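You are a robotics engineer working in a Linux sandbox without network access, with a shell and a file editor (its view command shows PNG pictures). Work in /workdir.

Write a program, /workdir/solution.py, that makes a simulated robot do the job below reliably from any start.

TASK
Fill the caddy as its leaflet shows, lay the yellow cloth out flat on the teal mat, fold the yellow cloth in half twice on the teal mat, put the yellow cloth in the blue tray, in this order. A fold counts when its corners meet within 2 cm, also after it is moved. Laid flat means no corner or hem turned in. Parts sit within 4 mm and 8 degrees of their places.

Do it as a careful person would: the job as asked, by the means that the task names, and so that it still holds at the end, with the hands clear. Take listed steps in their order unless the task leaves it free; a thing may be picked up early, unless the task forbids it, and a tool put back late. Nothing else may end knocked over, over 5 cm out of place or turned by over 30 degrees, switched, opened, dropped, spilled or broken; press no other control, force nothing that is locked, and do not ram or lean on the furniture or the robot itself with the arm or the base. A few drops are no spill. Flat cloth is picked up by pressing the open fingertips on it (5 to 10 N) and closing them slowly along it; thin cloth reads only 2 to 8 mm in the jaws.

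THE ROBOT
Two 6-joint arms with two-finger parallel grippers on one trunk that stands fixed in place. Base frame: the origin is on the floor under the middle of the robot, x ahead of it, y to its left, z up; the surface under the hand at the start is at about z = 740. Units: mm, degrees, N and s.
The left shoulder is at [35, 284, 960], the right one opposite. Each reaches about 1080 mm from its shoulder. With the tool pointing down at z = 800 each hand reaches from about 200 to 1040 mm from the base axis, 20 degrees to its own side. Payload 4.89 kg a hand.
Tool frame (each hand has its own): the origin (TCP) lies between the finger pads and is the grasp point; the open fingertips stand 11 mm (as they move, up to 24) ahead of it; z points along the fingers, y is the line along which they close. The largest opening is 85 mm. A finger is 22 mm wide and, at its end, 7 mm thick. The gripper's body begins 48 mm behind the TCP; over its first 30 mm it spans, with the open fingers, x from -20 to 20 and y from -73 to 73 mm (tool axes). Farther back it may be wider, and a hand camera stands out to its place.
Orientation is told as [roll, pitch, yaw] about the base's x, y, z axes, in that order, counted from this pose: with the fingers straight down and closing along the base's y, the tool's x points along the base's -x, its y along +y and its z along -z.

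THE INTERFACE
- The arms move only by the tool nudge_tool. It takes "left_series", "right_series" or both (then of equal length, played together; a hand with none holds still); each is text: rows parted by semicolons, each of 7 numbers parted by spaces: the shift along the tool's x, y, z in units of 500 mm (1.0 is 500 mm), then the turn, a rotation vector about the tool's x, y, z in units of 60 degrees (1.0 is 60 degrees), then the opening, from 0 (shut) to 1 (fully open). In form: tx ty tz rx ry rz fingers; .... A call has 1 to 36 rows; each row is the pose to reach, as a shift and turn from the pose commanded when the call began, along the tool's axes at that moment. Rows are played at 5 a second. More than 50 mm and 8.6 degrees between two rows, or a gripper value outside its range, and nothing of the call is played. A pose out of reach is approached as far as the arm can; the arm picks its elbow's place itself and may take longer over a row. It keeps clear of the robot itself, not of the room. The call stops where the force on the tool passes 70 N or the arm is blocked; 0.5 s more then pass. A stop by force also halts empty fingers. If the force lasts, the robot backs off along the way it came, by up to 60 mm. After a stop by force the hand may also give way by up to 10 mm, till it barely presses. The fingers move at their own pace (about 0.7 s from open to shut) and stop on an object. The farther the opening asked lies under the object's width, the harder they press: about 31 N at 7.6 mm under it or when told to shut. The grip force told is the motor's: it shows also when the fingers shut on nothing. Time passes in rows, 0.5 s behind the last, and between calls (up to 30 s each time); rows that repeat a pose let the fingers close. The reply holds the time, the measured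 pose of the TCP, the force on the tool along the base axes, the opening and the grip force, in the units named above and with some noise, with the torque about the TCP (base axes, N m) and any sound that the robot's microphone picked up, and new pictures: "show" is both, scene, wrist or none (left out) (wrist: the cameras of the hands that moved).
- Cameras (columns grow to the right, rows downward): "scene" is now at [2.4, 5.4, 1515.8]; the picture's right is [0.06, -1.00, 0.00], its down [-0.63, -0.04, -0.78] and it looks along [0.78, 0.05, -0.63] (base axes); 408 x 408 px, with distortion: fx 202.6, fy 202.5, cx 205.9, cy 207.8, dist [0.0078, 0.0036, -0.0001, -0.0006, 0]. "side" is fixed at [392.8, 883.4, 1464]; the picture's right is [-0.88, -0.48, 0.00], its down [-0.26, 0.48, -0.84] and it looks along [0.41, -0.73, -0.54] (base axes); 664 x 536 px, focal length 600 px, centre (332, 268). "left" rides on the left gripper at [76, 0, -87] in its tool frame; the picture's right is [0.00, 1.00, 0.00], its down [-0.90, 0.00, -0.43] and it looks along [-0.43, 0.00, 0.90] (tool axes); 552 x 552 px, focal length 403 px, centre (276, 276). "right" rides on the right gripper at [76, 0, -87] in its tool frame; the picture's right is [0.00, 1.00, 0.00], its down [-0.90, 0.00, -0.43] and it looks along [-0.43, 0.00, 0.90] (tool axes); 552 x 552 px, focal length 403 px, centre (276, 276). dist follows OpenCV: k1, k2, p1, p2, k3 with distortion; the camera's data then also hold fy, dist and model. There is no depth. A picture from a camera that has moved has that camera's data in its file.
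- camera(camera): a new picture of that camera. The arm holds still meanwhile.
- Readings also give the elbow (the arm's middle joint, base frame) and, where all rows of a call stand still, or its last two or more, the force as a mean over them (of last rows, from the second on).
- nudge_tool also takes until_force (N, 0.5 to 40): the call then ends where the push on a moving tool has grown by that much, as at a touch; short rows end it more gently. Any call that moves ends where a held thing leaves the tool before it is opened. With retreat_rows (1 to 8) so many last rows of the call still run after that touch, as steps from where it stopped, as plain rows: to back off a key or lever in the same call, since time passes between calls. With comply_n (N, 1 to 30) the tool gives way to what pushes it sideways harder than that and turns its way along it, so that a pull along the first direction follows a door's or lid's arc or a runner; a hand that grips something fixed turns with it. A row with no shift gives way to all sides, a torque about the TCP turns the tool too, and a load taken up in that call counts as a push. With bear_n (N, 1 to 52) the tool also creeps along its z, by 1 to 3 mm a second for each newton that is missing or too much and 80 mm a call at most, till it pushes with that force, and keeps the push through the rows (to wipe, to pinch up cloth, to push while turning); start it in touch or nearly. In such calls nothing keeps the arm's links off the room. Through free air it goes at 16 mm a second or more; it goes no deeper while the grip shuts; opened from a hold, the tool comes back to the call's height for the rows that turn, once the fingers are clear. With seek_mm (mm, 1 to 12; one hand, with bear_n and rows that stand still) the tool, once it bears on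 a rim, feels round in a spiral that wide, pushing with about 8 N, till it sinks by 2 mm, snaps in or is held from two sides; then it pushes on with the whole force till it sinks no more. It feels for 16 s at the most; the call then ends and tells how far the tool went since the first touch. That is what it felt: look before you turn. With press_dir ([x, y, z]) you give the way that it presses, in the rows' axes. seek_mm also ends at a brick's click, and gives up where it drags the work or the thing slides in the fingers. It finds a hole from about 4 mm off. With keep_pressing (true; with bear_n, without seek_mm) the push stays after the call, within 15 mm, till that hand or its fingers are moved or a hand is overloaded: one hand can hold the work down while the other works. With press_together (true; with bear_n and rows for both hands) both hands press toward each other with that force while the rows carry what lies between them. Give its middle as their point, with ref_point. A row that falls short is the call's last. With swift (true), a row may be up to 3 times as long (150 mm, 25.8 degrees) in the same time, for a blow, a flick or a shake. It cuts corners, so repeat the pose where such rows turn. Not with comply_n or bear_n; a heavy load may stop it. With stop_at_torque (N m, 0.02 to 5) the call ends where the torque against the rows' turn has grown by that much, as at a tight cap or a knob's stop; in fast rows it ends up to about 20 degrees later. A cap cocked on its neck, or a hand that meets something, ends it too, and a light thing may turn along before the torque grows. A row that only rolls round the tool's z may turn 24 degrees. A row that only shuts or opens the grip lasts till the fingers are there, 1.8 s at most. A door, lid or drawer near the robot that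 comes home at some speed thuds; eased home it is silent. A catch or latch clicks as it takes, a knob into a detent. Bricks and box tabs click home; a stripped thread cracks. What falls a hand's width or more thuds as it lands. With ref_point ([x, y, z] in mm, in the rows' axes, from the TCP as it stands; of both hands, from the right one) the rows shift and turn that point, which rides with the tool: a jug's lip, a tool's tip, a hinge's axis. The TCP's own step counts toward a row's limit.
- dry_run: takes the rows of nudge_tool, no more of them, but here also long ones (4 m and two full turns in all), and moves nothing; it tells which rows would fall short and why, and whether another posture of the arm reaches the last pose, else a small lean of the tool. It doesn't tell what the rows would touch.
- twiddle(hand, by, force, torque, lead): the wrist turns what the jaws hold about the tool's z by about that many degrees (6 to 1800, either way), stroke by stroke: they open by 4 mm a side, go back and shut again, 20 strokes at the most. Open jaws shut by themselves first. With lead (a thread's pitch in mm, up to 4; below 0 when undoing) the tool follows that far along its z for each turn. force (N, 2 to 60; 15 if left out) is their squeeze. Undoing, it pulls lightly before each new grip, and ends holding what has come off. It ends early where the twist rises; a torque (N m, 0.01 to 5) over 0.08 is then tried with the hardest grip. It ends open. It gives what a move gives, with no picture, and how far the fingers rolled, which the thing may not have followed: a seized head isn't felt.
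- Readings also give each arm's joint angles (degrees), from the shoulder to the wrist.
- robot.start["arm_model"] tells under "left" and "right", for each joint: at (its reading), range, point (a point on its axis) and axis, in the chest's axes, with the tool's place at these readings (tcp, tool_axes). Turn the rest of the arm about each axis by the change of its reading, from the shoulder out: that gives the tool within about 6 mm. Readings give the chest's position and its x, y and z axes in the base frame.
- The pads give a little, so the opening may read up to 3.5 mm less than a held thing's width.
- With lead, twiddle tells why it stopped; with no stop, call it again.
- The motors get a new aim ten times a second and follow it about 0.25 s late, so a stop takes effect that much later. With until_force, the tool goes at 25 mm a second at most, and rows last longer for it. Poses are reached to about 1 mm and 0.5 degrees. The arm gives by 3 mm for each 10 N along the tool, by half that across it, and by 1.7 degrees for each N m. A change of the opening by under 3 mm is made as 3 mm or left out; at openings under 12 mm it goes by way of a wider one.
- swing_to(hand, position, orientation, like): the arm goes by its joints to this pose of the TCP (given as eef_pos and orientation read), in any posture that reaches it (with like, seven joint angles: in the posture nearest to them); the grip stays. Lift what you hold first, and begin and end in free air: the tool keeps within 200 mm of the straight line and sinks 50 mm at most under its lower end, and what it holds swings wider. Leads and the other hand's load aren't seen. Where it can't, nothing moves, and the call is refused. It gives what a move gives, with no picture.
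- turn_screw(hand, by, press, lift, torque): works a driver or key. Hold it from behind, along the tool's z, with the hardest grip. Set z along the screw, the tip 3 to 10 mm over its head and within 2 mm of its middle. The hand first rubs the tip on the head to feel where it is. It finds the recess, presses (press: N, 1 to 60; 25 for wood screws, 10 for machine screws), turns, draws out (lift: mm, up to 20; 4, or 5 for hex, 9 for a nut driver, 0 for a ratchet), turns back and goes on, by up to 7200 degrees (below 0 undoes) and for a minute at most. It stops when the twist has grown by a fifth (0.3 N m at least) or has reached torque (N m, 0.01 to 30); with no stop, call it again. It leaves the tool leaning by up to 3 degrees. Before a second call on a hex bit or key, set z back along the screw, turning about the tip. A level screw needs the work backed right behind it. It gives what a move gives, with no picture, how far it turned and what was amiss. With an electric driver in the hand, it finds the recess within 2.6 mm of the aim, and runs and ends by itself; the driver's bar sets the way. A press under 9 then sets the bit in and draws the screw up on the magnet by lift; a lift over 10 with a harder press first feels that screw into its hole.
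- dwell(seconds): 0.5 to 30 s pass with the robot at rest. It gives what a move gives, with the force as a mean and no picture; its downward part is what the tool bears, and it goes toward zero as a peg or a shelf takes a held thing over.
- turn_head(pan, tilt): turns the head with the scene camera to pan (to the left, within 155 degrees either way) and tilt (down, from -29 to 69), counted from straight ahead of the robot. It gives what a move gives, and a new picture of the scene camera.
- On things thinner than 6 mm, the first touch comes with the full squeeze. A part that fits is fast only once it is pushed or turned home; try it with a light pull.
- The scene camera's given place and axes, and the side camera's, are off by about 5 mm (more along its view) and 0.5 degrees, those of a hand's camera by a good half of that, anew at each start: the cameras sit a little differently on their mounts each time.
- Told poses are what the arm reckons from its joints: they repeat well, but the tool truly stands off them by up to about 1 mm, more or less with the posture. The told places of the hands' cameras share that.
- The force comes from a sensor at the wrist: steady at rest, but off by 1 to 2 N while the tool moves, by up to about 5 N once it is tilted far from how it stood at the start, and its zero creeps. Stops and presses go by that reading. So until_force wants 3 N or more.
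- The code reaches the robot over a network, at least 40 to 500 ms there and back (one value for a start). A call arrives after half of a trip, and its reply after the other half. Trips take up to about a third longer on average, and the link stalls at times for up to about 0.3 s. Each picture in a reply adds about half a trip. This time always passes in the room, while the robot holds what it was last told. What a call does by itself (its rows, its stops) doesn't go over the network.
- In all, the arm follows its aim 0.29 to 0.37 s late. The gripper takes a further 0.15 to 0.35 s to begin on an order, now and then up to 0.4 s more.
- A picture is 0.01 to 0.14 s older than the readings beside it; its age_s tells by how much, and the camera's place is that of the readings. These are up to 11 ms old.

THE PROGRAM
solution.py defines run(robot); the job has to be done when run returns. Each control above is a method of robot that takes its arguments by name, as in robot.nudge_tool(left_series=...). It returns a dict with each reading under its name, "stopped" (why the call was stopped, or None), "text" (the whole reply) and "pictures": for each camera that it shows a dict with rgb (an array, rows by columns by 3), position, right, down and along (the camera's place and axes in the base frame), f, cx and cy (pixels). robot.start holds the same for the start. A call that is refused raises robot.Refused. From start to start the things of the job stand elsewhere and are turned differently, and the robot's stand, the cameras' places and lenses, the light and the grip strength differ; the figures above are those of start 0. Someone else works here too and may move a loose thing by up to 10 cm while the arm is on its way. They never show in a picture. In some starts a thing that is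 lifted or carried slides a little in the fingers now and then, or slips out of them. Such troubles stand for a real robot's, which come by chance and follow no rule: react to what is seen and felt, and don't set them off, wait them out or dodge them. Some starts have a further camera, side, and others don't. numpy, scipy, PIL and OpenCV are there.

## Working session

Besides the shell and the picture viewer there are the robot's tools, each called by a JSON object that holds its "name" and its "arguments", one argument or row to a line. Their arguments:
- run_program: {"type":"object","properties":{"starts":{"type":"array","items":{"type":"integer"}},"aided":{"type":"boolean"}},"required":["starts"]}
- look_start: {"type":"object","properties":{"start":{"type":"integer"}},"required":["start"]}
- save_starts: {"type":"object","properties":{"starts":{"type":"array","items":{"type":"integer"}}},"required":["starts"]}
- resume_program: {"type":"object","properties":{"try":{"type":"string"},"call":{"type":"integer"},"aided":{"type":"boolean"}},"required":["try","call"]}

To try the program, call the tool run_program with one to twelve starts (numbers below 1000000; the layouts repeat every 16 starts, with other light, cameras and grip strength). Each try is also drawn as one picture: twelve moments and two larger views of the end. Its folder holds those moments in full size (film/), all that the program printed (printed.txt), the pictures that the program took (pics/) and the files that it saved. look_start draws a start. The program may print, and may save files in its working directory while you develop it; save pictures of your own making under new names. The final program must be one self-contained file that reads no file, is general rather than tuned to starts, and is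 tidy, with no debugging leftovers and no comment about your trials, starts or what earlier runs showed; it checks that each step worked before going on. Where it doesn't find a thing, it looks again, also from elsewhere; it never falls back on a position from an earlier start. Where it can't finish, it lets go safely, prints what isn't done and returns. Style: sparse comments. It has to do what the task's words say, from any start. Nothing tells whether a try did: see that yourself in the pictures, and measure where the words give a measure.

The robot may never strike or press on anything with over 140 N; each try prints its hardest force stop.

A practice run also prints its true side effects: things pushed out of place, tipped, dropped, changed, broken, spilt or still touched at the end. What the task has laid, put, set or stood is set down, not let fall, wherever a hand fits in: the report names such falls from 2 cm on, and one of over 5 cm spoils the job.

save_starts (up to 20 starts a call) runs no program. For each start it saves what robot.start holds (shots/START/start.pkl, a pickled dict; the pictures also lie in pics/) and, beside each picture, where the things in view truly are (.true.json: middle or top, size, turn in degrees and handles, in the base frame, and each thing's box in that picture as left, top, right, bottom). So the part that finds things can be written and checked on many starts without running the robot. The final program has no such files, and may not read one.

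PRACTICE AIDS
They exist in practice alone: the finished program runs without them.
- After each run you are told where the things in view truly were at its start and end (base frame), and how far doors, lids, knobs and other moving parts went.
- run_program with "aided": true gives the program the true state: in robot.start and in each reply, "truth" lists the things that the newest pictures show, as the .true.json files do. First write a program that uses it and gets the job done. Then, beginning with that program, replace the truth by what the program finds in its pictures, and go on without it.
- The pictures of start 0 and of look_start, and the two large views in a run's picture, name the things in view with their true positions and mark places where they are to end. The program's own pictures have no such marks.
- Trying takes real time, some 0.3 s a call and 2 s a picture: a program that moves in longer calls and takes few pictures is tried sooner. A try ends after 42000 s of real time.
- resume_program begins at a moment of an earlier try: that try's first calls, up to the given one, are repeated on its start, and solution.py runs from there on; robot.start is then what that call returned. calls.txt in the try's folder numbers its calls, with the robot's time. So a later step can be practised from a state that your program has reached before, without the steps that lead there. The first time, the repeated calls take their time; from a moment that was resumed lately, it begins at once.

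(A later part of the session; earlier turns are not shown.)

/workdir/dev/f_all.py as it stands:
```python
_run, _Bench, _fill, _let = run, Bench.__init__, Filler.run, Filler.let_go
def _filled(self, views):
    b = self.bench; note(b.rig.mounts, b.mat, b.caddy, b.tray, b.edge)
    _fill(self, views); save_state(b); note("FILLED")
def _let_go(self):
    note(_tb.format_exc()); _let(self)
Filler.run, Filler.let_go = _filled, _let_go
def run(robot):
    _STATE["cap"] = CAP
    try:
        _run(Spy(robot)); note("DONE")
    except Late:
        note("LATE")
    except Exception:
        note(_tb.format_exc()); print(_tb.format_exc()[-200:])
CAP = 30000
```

```bash
cd /workdir && cat src/g_fingers.py src/h_cloth.py
```

```text
# ---------------------------------------------------------------- handling cloth

OUTER = {"left": 1.0, "right": -1.0}


class Grip:
    """Where a hand's fingertips are, in the mat's axes. They close along out, and a bank points them away from it."""

    def __init__(self, place, z, side, out=180.0, lean=0.0, bank=0.0):
        self.place, self.z, self.side, self.out = np.array(place[:2], float), z, side, out
        self.lean, self.bank = lean, bank

    def but(self, **changes):
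        changed = copy.copy(self)
        vars(changed).update(changes)
        return changed


def middle_of(grips):
    return np.mean([grip.place for grip in grips.values()], 0)


def moved(grips, shift, angle=0.0):
    """The same grips, turned about their middle and shifted together."""
    middle = middle_of(grips)
    return {hand: grip.but(place=middle + shift + spin(angle)[:2, :2] @ (grip.place - middle), out=grip.out + angle)
            for hand, grip in grips.items()}


def abreast(middle, span, z, lean=0.0):
    return {hand: Grip(middle + np.array([0.0, side * span / 2]), z, side, lean=lean) for hand, side in OUTER.items()}


class Fingers:
    """The ways in which the hands take, slide, carry and let go of cloth."""

    GIVE = 0.3

    def __init__(self, bench):
        self.bench, self.rig = bench, bench.rig

    def pose(self, grip, gap=0.0, above=0.0):
        out = self.bench.mat[3] + grip.out
        yaw = out + 90 * grip.side
        axes = turn(at(toward(out + 90), 0), grip.bank) @ axes_of(pose_of((0, 0, 0), yaw, grip.lean))
        tips = self.bench.on_mat(*grip.place, grip.z + above + 11 * abs(axes[2, 0]))
        pose = pose_with(tips - tip_ahead(gap) * axes[:, 2], axes)
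        pose[3] = yaw + wrap(pose[3] - yaw)
        return pose

    def ground(self, grip):
        return self.bench.ground(self.bench.on_mat(*grip.place))

    def tips(self, hand):
        """Where the shut fingertips are, in the mat's axes."""
        tips = backed(self.rig.pose(hand), -tip_ahead(0))[:3]
        return at(own_axes(tips, self.bench.mat), tips[2] - self.bench.table)

    def in_reach(self, hand, pose):
        """The pose, tipped outward about the shut fingertips as far as the arm needs."""
        arm, tips = self.rig.arms[hand], backed(pose, -tip_ahead(0))[:3]
        for tilt in range(0, 63, 3):
            axes = turn(at(toward(arm.bearing(tips) - 90), 0), tilt) @ axes_of(pose)
            tipped = backed(pose_with(tips, axes), tip_ahead(0))
            if arm.solve(tipped)[0] >= 12 or axes[2, 2] > -0.55:
                break
        return tipped

    @staticmethod
    def check(stopped):
        if stopped:
            raise Setback(stopped)

    def holds(self, hand):
        return self.rig.gaps[hand] == 0 and self.rig.gap(hand) > 0.6

    def rise(self, *hands, by=70.0):
        self.rig.move({h: [self.in_reach(h, shifted(self.rig.pose(h), z * UP)) for z in (15, by)] for h in hands},
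                      step=22, settle=0)

    # -- a pinch from above

    def orient(self, hand, grip, gap):
        """Gives the grip its best side for the camera and its best lean; returns what they cost."""
        arm, best = self.rig.arms[hand], (np.inf, grip.side, 0.0)
        for lean in (0, 8, -8, 16, -16, 24, -24, 31, -31, 37, -37):
            for side in (1, -1) if abs(lean) / 7 < best[0] else ():
                poses = [self.pose(grip.but(side=side, lean=lean), *how) for how in ((gap, 0), (0, 25))]
                if arm.reaches(*poses, spare=9):
                    room = self.bench.clearance(poses[:1], gap)[0]
                    cost = abs(lean) / 7 + abs(arm.solve(poses[0])[1]) / 120 + max(0, 24 - room) / 3
                    if room > 6 and cost < best[0]:
                        best = (cost, side, lean)
        cost, grip.side, grip.lean = best
        return cost

    def hover(self, hand, grip, back):
        pose = self.rig.arms[hand].within(backed(self.pose(grip, WIDE), back), 12)
        self.check(self.bench.travel(hand, pose, WIDE, settle=2))
        return self.rig.view(hand)

    def pinch(self, hand, grip, gap, force=8.0):
        """Presses the open fingertips on the cloth and shuts them along it."""
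        rig = self.rig
        self.check(rig.go(hand, self.in_reach(hand, self.pose(grip, gap, 60)), self.pose(grip, gap, 22),
                          gap=gap, step=18, settle=3))
        zero = rig.force(hand)[2]
        rig.go(hand, self.pose(grip, gap, -8), step=5, until_force=3)
        for _ in range(4):
            push = rig.force(hand)[2] - zero
            note("press", round(push, 1), self.tips(hand))
            if abs(push - force) < 0.25 * force:
                break
            rig.go(hand, shifted(rig.pose(hand), -(self.GIVE * (force - push) + 1.3 * (push < 2)) * UP), settle=2)
        here, gaps = rig.pose(hand), np.linspace(gap, 0, int(gap / 4.4) + 2)
        rig.play({hand: [(backed(here, tip_ahead(a) - tip_ahead(gap)), b) for a, b in zip(gaps, gaps[1:])]
                  + [(backed(here, tip_ahead(0) - tip_ahead(gap)), 0.0)] * 3})
        self.rise(hand, by=30)
        note("@@pinched", grip.place, grip.out, grip.lean, rig.gap(hand))
        return self.holds(hand)

    # -- at the table's edge

    def slide(self, presses, gap, shift, angle=0.0):
        """Presses the fingertips lightly on the cloth, and moves it with them."""
        rig = self.rig
        above = {h: [self.in_reach(h, self.pose(p, gap, 70)), self.pose(p, gap, 25)] for h, p in presses.items()}
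        self.check(rig.move(above, gaps=dict.fromkeys(presses, gap), step=30, settle=1))
        zero = {h: rig.force(h) for h in presses}
        rig.move({h: [self.pose(p, gap, 5)] for h, p in presses.items()}, step=8, settle=0)
        bearing = {"bear_n": 6.5}
        if len(presses) == 1:
            bearing["press_dir"] = [float(v) for v in -UP @ axes_of(rig.pose(*presses))]
        for _ in range(4):
            rig.move({h: [rig.pose(h)] for h in presses}, settle=5, **bearing)
            if min((rig.force(h) - zero[h])[2] for h in presses) > 2.5:
                break
        sunk = {h: (rig.pose(h) - self.pose(p, gap))[2] - self.ground(p) for h, p in presses.items()}
        note("pressed", [(p.z, rig.force(h) - zero[h]) for h, p in presses.items()])
        reach = norm(shift) + np.radians(abs(angle)) * max(norm(p.place - middle_of(presses)) for p in presses.values())
        shares = np.linspace(0, 1, 2 + int(max(reach, abs(angle) * 1.3) / 9))[1:]
        ways = [moved(presses, share * shift, share * angle) for share in shares]
        rig.play({h: [(self.pose(way[h], gap, sunk[h] + self.ground(way[h])), gap) for way in ways + ways[-1:]]
                  for h in presses}, **bearing)
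        note("@@slid", shift, angle, rig.reply["stopped"], [(self.tips(h), rig.force(h) - zero[h]) for h in presses])
        self.rise(*presses)

    def clamp(self, grips, gap=66.0, bank=62.0):
        """Takes cloth that droops over the table's edge by its faces: the lower finger comes up under it."""
        rig = self.rig

        def poses(*stations):
            return {hand: [self.pose(grip.but(place=grip.place + (g / 2 * toward(bank)[0] - out, 0), bank=bank), g,
                                     g / 2 * toward(bank)[1] + above) for out, above, g in stations]
                    for hand, grip in grips.items()}

        self.check(rig.move(poses((45, 40, gap), (45, -42, gap)), gaps=dict.fromkeys(grips, gap)))
        self.check(rig.move(poses((0, -42, gap)), step=8, until_force=8))
        note("@@under", [g.place for g in grips.values()], eyes=grips)
        self.check(rig.move(poses((0, -17, gap), (8, 0, gap)), step=7, settle=0))
        note("@@scooped", eyes=grips)
        gaps = np.r_[np.linspace(gap, 0, 4)[1:], 0]
        rig.play({hand: list(zip(way, gaps)) for hand, way in poses(*[(8, 0, g) for g in gaps]).items()})
        note("@@clamped", [rig.gap(h) for h in grips], eyes=grips)

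    def lift(self, grips):
        self.sweep(grips, (8, 10, 62), (-8, 45, 55), settle=0)

    # -- in the air

    def sweep(self, grips, *stations, step=20, settle=2):
        """Carries the cloth through stations: how far toward out from the grips, how high, and how banked."""
        self.check(self.rig.move({
            hand: [self.in_reach(hand, self.pose(grip.but(place=grip.place + along * toward(grip.out), bank=bank), 0, above))
                   for along, above, bank in stations] for hand, grip in grips.items()}, step=step, settle=settle))
        note("@@swept" if settle else "swept", stations[-1], [(self.rig.gap(h), self.tips(h).round()) for h in grips])
        if not all(map(self.holds, grips)):
            raise Setback("the cloth has slipped from the fingers")

    def stretch(self, most):
        """Parts the hands till the cloth between them is taut; returns how far apart they may stay."""
        rig = self.rig
        span = norm(self.tips("left") - self.tips("right"))
        apart = at(toward(self.bench.mat[3] + 90), 0) * max(most - span, 0) / 2
        stopped = rig.move({h: [shifted(rig.pose(h), side * apart)] for h, side in OUTER.items()}, step=3, until_force=3)
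        note("stretch", span, norm(self.tips("left") - self.tips("right")), stopped, rig.force("left"), rig.force("right"))
        return norm(self.tips("left") - self.tips("right")) - (10 if stopped else 4)

    def drop(self, *hands):
        self.rig.grip(dict.fromkeys(hands, 50.0), rows=1)
        self.rise(*hands)

    def slip_out(self, grips, rising=0.1):
        """Lifts the upper finger off the cloth and draws the lower one out from under it."""
        rig, rows = self.rig, {}
        for hand, grip in grips.items():
            gap, here = rig.gap(hand) + 16, rig.pose(hand)
            closing = axes_of(here)[:, 1]
            here = shifted(here, 8 * closing * np.sign(closing[2]))
            out = at(toward(self.bench.mat[3] + grip.out), rising)
            rows[hand] = [(shifted(here, far * out), gap) for far in (0, 0, 0, 0, 5, 10, 16, 23, 30, 38)]
        rig.play(rows)
        self.rise(*grips)


# ---------------------------------------------------------------- spreading, folding and putting away the cloth

class Cloth:
    """The work on the cloth. It is taken by its faces where it has been made to stand over the table's edge."""

    TOP, OVERHANG, STANDOFF = MAT_HEIGHT + 1, 23.0, 3.0
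    # How deep a hem lies in the jaws, and how far from its corners it is held for folding and for spreading.
    DEPTH, INSET, CLEAR = 9.0, 20.0, 42.0
    STEPS = ("the cloth is not laid flat", "it is not folded once", "it is not folded twice", "it is not in the tray")

    def __init__(self, bench):
        self.bench, self.rig, self.fingers = bench, bench.rig, Fingers(bench)
        self.edge = bench.edge
        self.lane = -np.clip(0.15 * bench.mat[1], -15, 30)
        self.near_end = "right" if bench.mat[1] > 0 else "left"
        self.xy = np.array([140.0, -320.0])
        self.misses, self.done, self.shoved = 0, 0, False

    def run(self):
        for _ in range(3):
            self.done = 0
            outline = self.spread()
            try:
                for step in (self.fold_once, self.fold_again, self.put_away):
                    self.done += 1
                    outline = step(outline)
                return
            except Setback as setback:
                note("@@SETBACK", setback)
                self.set_down()
        raise Trouble("the cloth went wrong three times")

    # -- looking

    def outline(self, views, layers=1):
        outline = Outline(self.bench, views, self.xy, THICKNESS[layers])
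        if not outline.found:
            raise Setback("the cloth is not where it was")
        return outline

    def find(self, layers=1):
        """The cloth's whole outline, wherever it lies, as the right hand sees it from two sides or more."""
        bench, arm, views = self.bench, self.rig.arms["right"], []

        def sighted(view, xy):
            outline = Outline(bench, [view], own_axes(xy, bench.mat), THICKNESS[layers])
            return outline.middle if outline.found else None

        bench.park("left")
        for yaw in (0, 90, -50, 140, 30):
            xy = bench.on_mat(*self.xy)[:2]
            views.append(bench.look("right", xy, 410, roll=yaw - arm.bearing(xy)))
            outline = Outline(bench, views, self.xy, THICKNESS[layers])
            if not outline.found:
                self.xy, views = bench.search("yellow cloth", sighted, xy), []
                bench.park("left")
            elif outline.whole and len(views) > 1:
                break
            else:
                self.xy = outline.middle if outline.whole else (outline.middle + outline.points[outline.cut].mean(0)) / 2
        outline = self.outline(views, layers)
        self.xy = outline.middle
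        note("@find", len(views), round(outline.share, 2), show=outline)
        return outline

    def watch(self, hands, x, y, span, bank):
        """What these hands see from well above the table, their cameras looking in from both sides."""
        fingers, ways = self.fingers, {}
        for hand in hands:
            side = OUTER[hand]
            own = y + side * span / 2
            if len(hands) == 1:
                own = side * max(side * own, side * fingers.tips(other(hand))[1] + 180)
            ways[hand] = [fingers.in_reach(hand, fingers.pose(Grip((x, own), 0.0, side, bank=bank), WIDE, 250))]
        if len(hands) > 1 and fingers.tips("left")[1] - fingers.tips("right")[1] < 150:
            ways = {h: [shifted(self.rig.pose(h), (0, 70 * OUTER[h], 40))] + way for h, way in ways.items()}
        stopped = self.rig.move(ways, gaps=dict.fromkeys(hands, WIDE), step=44, settle=3)
        fingers.check(stopped != SHORT and stopped)
        return {hand: self.rig.view(hand) for hand in hands}

    def watch_edge(self, hands, y, span):
        self.xy = np.array([self.edge + 120, y])
        return self.watch(hands, self.edge - 75, y, span, 25)

    def see(self, xy, layers=1):
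        """The outline of the cloth that has been laid down here."""
        self.xy = np.array(xy)
        outline = self.outline(self.watch(HANDS, xy[0] - 45, xy[1], 220, 10).values(), layers)
        note("@see", round(outline.share, 2), outline.whole, sides_of(outline.box())[:2], sides_of(outline.quad()).round(),
             [(round(c.angle), round(c.blunt), round(c.merit, 1)) for c in outline.corners], show=outline)
        self.xy = outline.middle
        return outline

    # -- taking

    def take_heap(self, outline):
        """Pinches the cloth near a tip that sticks out, and a little off the cloth's diagonal."""
        fingers = self.fingers
        gap = min(40.0 + 10 * self.misses, 70)
        tip = max(outline.points, key=lambda p: norm(p - outline.middle) - 0.5 * norm(p))
        near = outline.points[np.abs(np.linalg.norm(outline.points - tip, axis=1) - 50) < 3]
        inward = unit(near.mean(0) - tip)
        target = tip + (gap / 2 + 21) * inward - 14 * left_of(inward) * np.sign(left_of(inward)[0])
< truncated lines 311-392 >
...cing the robot. The presses are given at their end."""
        angle, end = wrap(180 - out), middle_of(presses)
        start = middle + spin(-angle)[:2, :2] @ (end - goal)
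        self.fingers.slide(moved(presses, start - end, -angle), gap, end - start, angle)
        self.shoved = goal[0] < self.edge

    def hem_at_edge(self, y, insets, layers):
        """The grips for the hem near the table's edge, how far it stands over at each, and its ends."""
        hands = list(insets)
        views = self.watch_edge(hands, y, 220 * (len(hands) - 1))
        box = self.outline(views.values(), layers).box()
        own = {hand: self.outline([views.get(hand, views["right"])], layers) for hand in HANDS}
        corners = {hand: own[hand].tip_near(xy) for hand, xy in zip(HANDS, box)}
        lean = np.clip((250 + sum(insets.values()) - norm(box[0] - box[1])) / 6, 0, 24) * (len(hands) - 1)
        grips = {hand: Grip((self.edge - self.STANDOFF, corners[hand][1] - OUTER[hand] * inset), 2.0, OUTER[hand], lean=lean)
                 for hand, inset in insets.items()}
        over = np.array([self.edge - own[hand].nearest_at(grip.place[1]) for hand, grip in grips.items()])
        note("@hem", over, [c.round() for c in corners.values()], show=own["left"], also=own["right"])
        ends = list(corners.values())
        if len(hands) > 1 and np.isfinite(over).all():
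            ends = [np.array([self.edge - o, end[1]]) for o, end in zip(over, ends)]
        return grips, over, ends

    def take_hem(self, y, inset, layers, hands=HANDS, asides=(14, 24, -6)):
        """Takes the hem that lies about the table's edge, this far in from its corners; returns the grips."""
        fingers, stacked = self.fingers, layers > 2
        aim, insets = self.OVERHANG + 4 * stacked, dict.fromkeys(hands, inset)
        others = {hand: itertools.cycle(inset + np.array(asides)) for hand in hands}
        for _ in range(8):
            grips, over, ends = self.hem_at_edge(y, insets, layers)
            least = aim - (4 if stacked else 16 if self.shoved else 10)
            if least < over.min() and over.max() < aim + 10 + 3 * stacked:
                fingers.clamp(grips)
                gaps = [self.rig.gap(hand) for hand in hands]
                shallow = stacked and min(gaps) < 2.35 and aim < self.OVERHANG + 10
                if all(map(fingers.holds, hands)) and max(gaps) < 6 and not shallow:
                    fingers.lift(grips)
                    return grips
                fingers.slip_out(grips)
                if max(gaps) >= 6:
                    # A crease that stands on end keeps the jaws from gripping the layers around it.
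                    insets.update({hand: next(others[hand]) for hand, gap in zip(hands, gaps) if gap >= 6})
                elif stacked:
                    aim = self.OVERHANG + 11
                else:
                    aim, y = self.OVERHANG - 3, self.slide_hem(*ends, -25.0)
            else:
                y = self.slide_hem(*ends, aim if stacked or over.max() < 8 else None)
        raise Setback("the hem cannot be taken")

    def set_down(self):
        """Lays on the mat whatever the hands may still hold, and frees them."""
        rig, fingers = self.rig, self.fingers
        for hand in HANDS:
            x, _, z = fingers.tips(hand)
            if rig.gaps[hand] == 0 and z < 85 and x > self.edge - 20:
                fingers.drop(hand)
        holding = [hand for hand in HANDS if rig.gaps[hand] == 0]
        for hand in HANDS:
            if hand not in holding:
                self.bench.park(hand)
        if holding:
            self.xy = np.array([60.0, self.lane])
            grips = abreast(self.xy, 170 * (len(holding) - 1), self.TOP)
            rig.move({h: [fingers.in_reach(h, fingers.pose(grips[h], 0, z)) for z in (fingers.tips(h)[2], 15)]
                      for h in holding}, step=20)
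            fingers.drop(*holding)

    # -- spreading

    def lowest(self, grips):
        """How low the hands may go here."""
        return next((z for z in range(15, 150, 15)
                     if self.bench.clearance([self.fingers.pose(g, 50, z) for g in grips.values()], 50).min() > 15), 150)

    def trail(self, hands):
        """Hangs the cloth from these hands before the table, and draws it up over the edge; returns its y."""
        fingers, front, self.shoved = self.fingers, np.array([self.edge - 55, self.lane - 15]), False
        if len(hands) == 1:
            hand, side = hands[0], OUTER[hands[0]]
            fingers.sweep({hand: Grip(front, self.TOP, side)}, (0, 410, 0), step=28)
            fingers.sweep({hand: Grip(front, self.TOP, side)}, (0, 220, 0), (-100, 120, 0), step=28, settle=0)
            fingers.sweep({hand: Grip(front + (370, side * 125), self.TOP, side, lean=10.0)}, (0, 90, -10))
            return front[1] + side * 35
        span = np.clip(norm(fingers.tips("left") - fingers.tips("right")) - 25, 170, 300)
        fingers.sweep(abreast(front, span, self.TOP, 25), (-120, 170, 15), (0, 320, 0), step=26)
        span = fingers.stretch(410)
        fingers.sweep(abreast(front, span, self.TOP, 25), (0, 305, 0), (-10, 190, 0), step=24, settle=0)
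        grips = abreast(front + (370 if span < 305 else 300, 0), span, self.TOP, 10)
        height = self.lowest(grips)
        fingers.sweep(grips, (130, max(80, height), -5), (0, height, -5), step=18)
        return front[1]

    def open_out(self, outline):
        """The lowest tip of a hanging cloth is a corner; hung by that and one more spot, it is a neighbouring corner."""
        fingers, hands = self.fingers, ["right"]
        self.take_heap(outline)
        for _ in range(8):
            y = self.trail(hands)
            if len(hands) > 1:
                fingers.drop(hands.pop(0))
            free = other(hands[0])
            outline = self.outline(self.watch_edge([free], y, 60).values())
            note("@trailed", round(outline.share, 2), outline.points[:, 0].min() - self.edge, outline.open_hem(), show=outline)
            if outline.open_hem():
                self.set_down()
                return y
            try:
                self.take_tip(free, outline)
            except Setback as setback:
                if str(setback) != SHORT or fingers.holds(free) or not fingers.holds(hands[0]):
                    raise
                # The holding arm is in the way.
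                note("@@ROOM")
                self.bench.park(free)
                self.make_room(hands[0])
                self.take_tip(free, self.outline(self.watch_edge([free], y, 60).values()))
            hands = [hand for hand in hands if fingers.holds(hand)] + [free]
        raise Setback("the cloth does not open out")

    def lay_flat(self, y):
        """Hangs the cloth by its near hem, with its side hems free to fall open, and lays it toward the robot."""
        fingers = self.fingers
        grips = self.take_hem(y, self.CLEAR, 1)
        middle, hang = np.array([-MAT_SIDE / 2 + 38, self.lane]), CLOTH_SIDE - self.DEPTH
        span = grips["left"].place[1] - grips["right"].place[1]
        fingers.sweep(abreast(middle, span, self.TOP, 8), (20, 190, 30), (-100, hang + 40, 15), step=26)
        grips = abreast(middle, fingers.stretch(span + 6), self.TOP, 8)
        fingers.sweep(grips, (-130, hang + 40, 15), (-298, hang + 35, 25), (-300, hang + 7, 25), step=24, settle=4)
        fingers.sweep(grips, (-245, hang - 30, 25), (-120, 122, 35), (-25, 22, 50), (0, 8, 52), step=18)
        fingers.slip_out(grips)
        return self.see(middle + (CLOTH_SIDE / 2 - self.DEPTH, 0))

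    def turn_over(self, y):
        """Brings the far hem to the front, so that the near one gets its turn to hang free."""
        self.take_hem(y, self.CLEAR, 1)
        y = self.trail(HANDS)
        self.fingers.drop(*HANDS)
        return y

    def spread(self):
        """Returns the outline of the flat cloth."""
        outline, lays = None, 0
        for _ in range(12):
            try:
                outline = outline or self.find()
                if np.abs(outline.points).max() < MAT_SIDE / 2 + 4 and outline.flat(lenience=max(0, lays - 1)):
                    return outline
                y = self.slide_hem(*outline.quad()[:2]) if outline.open_hem() else self.open_out(outline)
                if lays and outline.open_hem():
                    y = self.turn_over(y)
                outline, lays = self.lay_flat(y), lays + 1
            except Setback as setback:
                note("@@SETBACK", setback)
                self.set_down()
                outline = None
        raise Trouble("the cloth will not lie flat")

    # -- folding

    def fold(self, y, layers, near, allowance=0.0):
        """Hangs the cloth by its near hem, draws half of it up over the table's edge and brings the hem back over that."""
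        fingers, thickness = self.fingers, THICKNESS[layers]
        grips = self.take_hem(y, self.INSET, layers)
        offsets = {hand: np.array([-self.DEPTH, side * self.INSET]) for hand, side in OUTER.items()}
        hang, rest = CLOTH_SIDE - self.DEPTH, CLOTH_SIDE / 2 - self.DEPTH
        grips = {hand: grip.but(z=MAT_HEIGHT + thickness) for hand, grip in grips.items()}
        grips = moved(grips, (near + self.DEPTH, self.lane) - middle_of(grips))
        front = near + self.DEPTH - self.edge + 50
        fingers.sweep(grips, (front - 40, 190, 30), (front, hang + 25, 8), step=24, settle=3)
        fingers.sweep(grips, (front, hang - 35, 0), (-60, hang - 35, -5), (-rest - 28, rest + 8, -5),
                      (-rest + 25, rest - 4, -8), step=16, settle=3)
        lower = {}
        for hand, grip in grips.items():
            outline = self.outline([self.rig.view(hand)], layers)
            corner = outline.corner_near(grip.place + offsets[hand], 55)
            note("@lower", hand, corner and (corner.tip - grip.place - offsets[hand], corner.tip, corner.merit), show=outline)
            if corner is None:
                raise Setback("the lower hem does not lie flat")
            lower[hand] = corner.tip
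        upper = {hand: grip.place + offsets[hand] for hand, grip in grips.items()}
        angle = heading(lower["left"] - lower["right"]) - heading(upper["left"] - upper["right"])
        ends = np.mean([lower[h] - spin(angle)[:2, :2] @ offsets[h] for h in HANDS], 0) + (allowance, 0)
        grips = moved(grips, ends - middle_of(grips), angle)
        fingers.sweep(grips, (-rest + 30, rest - 8, 5), (-65, 90, 25), (-30, 48, 42), step=14)
        fingers.sweep(grips, (0, 9 + thickness, 50), step=10)
        note("@@placed", eyes=grips)
        fingers.slip_out(grips)
        outline = self.see(ends + (rest / 2, 0), 2 * layers)
        if np.abs(sides_of(outline.box())[:2] - (CLOTH_SIDE / layers, CLOTH_SIDE / 2)).max() > 35:
            raise Setback("the fold is not even")
        return outline

    def fold_once(self, flat):
        note("@FLAT")
        return self.fold(self.slide_hem(*flat.quad()[:2]), 1, -168.0)

    def fold_again(self, strip):
        """Turns the doubled cloth so that one end stands over the edge, and folds it from there."""
        note("@FOLD1")
        box, goal = strip.box(), np.array([self.edge - self.OVERHANG, self.lane])
        near, ends = self.near_end, box[1:3] if self.near_end == "right" else box[[3, 0]]
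        presses = {near: Grip(goal + (50, 0), self.TOP, -1, 90, 8), other(near): Grip(goal + (262, 0), self.TOP, -1, 90)}
        self.slide_to(presses, goal, ends.mean(0), heading(ends[0] - ends[1]) + 90, 64.0)
        # Two layers reach farther as they settle.
        return self.fold(goal[1], 2, -176.0, allowance=5.5)

    def take_stack(self, y):
        """Takes the folded cloth by its crease, with both hands if they reach the tray: from one, its sides curl in."""
        farthest = Grip(own_axes(self.bench.tray, self.bench.mat) + (150, 50), TRAY_FLOOR, 1, lean=24.0, bank=35.0)
        if self.rig.arms["left"].reaches(self.fingers.pose(farthest, 0, CLOTH_SIDE / 2), spare=-15):
            return self.take_hem(y, self.INSET, 4, HANDS, (-12, 12))
        return self.take_hem(y, CLOTH_SIDE / 4, 4, ["right"], OUTER[self.near_end] * np.array([22, 11, 30, -11]))

    def put_away(self, stack):
        bench, fingers = self.bench, self.fingers
        note("@FOLD2")
        bench.park("left")
        fingers.slide({"right": Grip(stack.box().mean(0), self.TOP, -1, 0)}, 76.0, np.zeros(2), 180)
        self.lay_in_tray(self.take_stack(stack.middle[1]))

    def lay_in_tray(self, grips):
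        bench, fingers = self.bench, self.fingers
        hang, aside = CLOTH_SIDE / 2 - self.DEPTH, middle_of(grips)[1] - self.xy[1]
        bank, far, droop = (35, -208, 5) if len(grips) > 1 else (10, -225, 16)
        grips = {hand: grip.but(z=TRAY_FLOOR) for hand, grip in grips.items()}
        fingers.sweep(grips, (-60, 110, 35), (-90, hang + 60, 10), settle=0)
        for looks_left in range(4, -1, -1):
            out, tray = 180 + wrap(bench.tray[3] - bench.mat[3], 90), own_axes(bench.tray, bench.mat)
            end = tray + 58 * toward(out) + aside * toward(out - 90)
            grips = moved(grips, end - middle_of(grips), out - grips["right"].out)
            fingers.sweep(grips, (-40, hang + 90, 10), step=26, settle=3)
            if not looks_left or self.tray_stands():
                break
        # The free corners stay off the table, and the tray's far rim combs them straight.
        fingers.sweep(grips, (far, hang + 50, bank), (far, hang + droop, bank), step=16)
        fingers.sweep(grips, (-160, hang + droop / 2, bank), (-120, hang - 12, bank), (-55, hang - 60, 30), (0, 12, 40), step=14)
        fingers.slip_out(grips, 0.9)
        self.xy = tray
        outline = self.find(4)
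        note("@TRAY", sides_of(outline.box())[:2])
        rim = placed(np.c_[outline.points, np.zeros(len(outline.points))], bench.mat)
        if np.abs(own_axes(rim, bench.tray)).max() > TRAY_SIDE / 2 + 4:
            raise Setback("the cloth is not in the tray")
        if sides_of(outline.box()).max() > CLOTH_SIDE / 2 + 9.5:
            raise Setback("the layers have shifted")

    def tray_stands(self):
        """Looks past the hanging cloth at the tray, notes where it is, and tells whether it has stayed."""
        bench, view = self.bench, self.rig.view("right")
        view.clear *= cv2.dilate(view.colour("yellow"), np.ones((13, 13))) < 0.3
        was = bench.tray
        best = TRAY.fit([view], was, reaches=(7, 4, 2))
        if TRAY.support(view, best)[0] < 0.85:
            fits = [TRAY.fit([view], where, reaches=(14, 7, 4, 2)) for where, _ in TRAY.candidates([view], was[:3], 130)]
            best = max(fits + [best], key=lambda where: np.prod(TRAY.support(view, where)))
        note("@tray", best - was, TRAY.support(view, best))
        if TRAY.support(view, best)[0] > 0.6:
            bench.tray = best
        return norm(bench.tray[:2] - was[:2]) < 8
```

```bash
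cd /workdir && dev/build.sh dev/f_common.py dev/f_all.py && cat dev/build.sh dev/lg.sh dev/sl.py && python3 -c "import solution"
```

```text
2341 solution.py
#!/bin/bash
# build.sh [footer]  : joins src/*.py and an optional development footer into solution.py
cd /workdir; cat src/[a-z]_*.py $@ > solution.py; python3 -m py_compile solution.py && wc -l solution.py
#!/bin/bash
# lg.sh RUN "STARTS" PATTERN [width]
for s in $2; do echo "== $s"; grep -E "^\[[0-9]+ [0-9]+s [0-9]+r\] @*($3)" /workdir/runs/$1_start$s/log.txt | sed -E 's/stopped in row.*got/STOP/; s/ [0-9]+s [0-9]+r\]/]/; s/\(([01]\.[0-9]+)\)/\1/g; s/@//g' | cut -c1-${4:-220}; done
import sys,re,glob
run=sys.argv[1]; only=sys.argv[2] if len(sys.argv)>2 else ''
for d in sorted(glob.glob(f'/workdir/runs/{run}*')):
    print('==',d.split('/')[-1]); out=[];cur=None;last=''
    def flush():
        s=' '.join(out)
        if out and re.search(only,s): print(s[:int(sys.argv[3]) if len(sys.argv)>3 else 700])
    for l in open(d+'/log.txt'):
        m=re.match(r'\[(\d+) \d+s \d+r\] (.*?) *\| *$',l)
        if not m:
            if 'Error' in l or 'Trouble' in l: out.append(l.strip())
            continue
        n,t=m.groups(); w=re.sub(r'[\[\]\(\),]',' ',t).split()
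        if w[0]=='bring':
            if w[1:3]!=cur: flush(); out=[w[1][0]+w[2]+':']; cur=w[1:3]
            out.append(f"B{'S' if w[4]=='True' else 'm'}{w[3][0]}({w[10]}{'e'*(w[11]!='0.0')})")
        elif w[0]=='DROPPED': out.append(f'DROP{w[3]}/{w[4]}')
        elif w[0]=='stray': out.append(f'[{n}:{w[6]}{last}]'); last=''
        elif w[0]=='truth': last=f" d{w[-3]} t{w[-1]}/{w[4] if w[1]!='None' else '?'}"
        elif w[0]=='astray': out.append(f'[{n} astray {w[1]}]')
        elif w[0]=='stopped': out.append('STOP')
        elif w[0]=='LOST' and not out[-1].startswith('DROP'): out.append('LOST'+n)
        elif w[0]=='hold' and float(w[1])<.6: out.append(f'h{n}:{w[1]}')
        elif w[0]=='down' and float(w[3])>3: out.append('dn'+w[3])
        elif w[0]=='confirm': out.append('ok' if w[1]=='True' else f'conf{w[1]}')
        elif w[0]=='GIVEN': out.append(f'GIVENUP {n} '+' '.join(w[4:]))
    flush()
```

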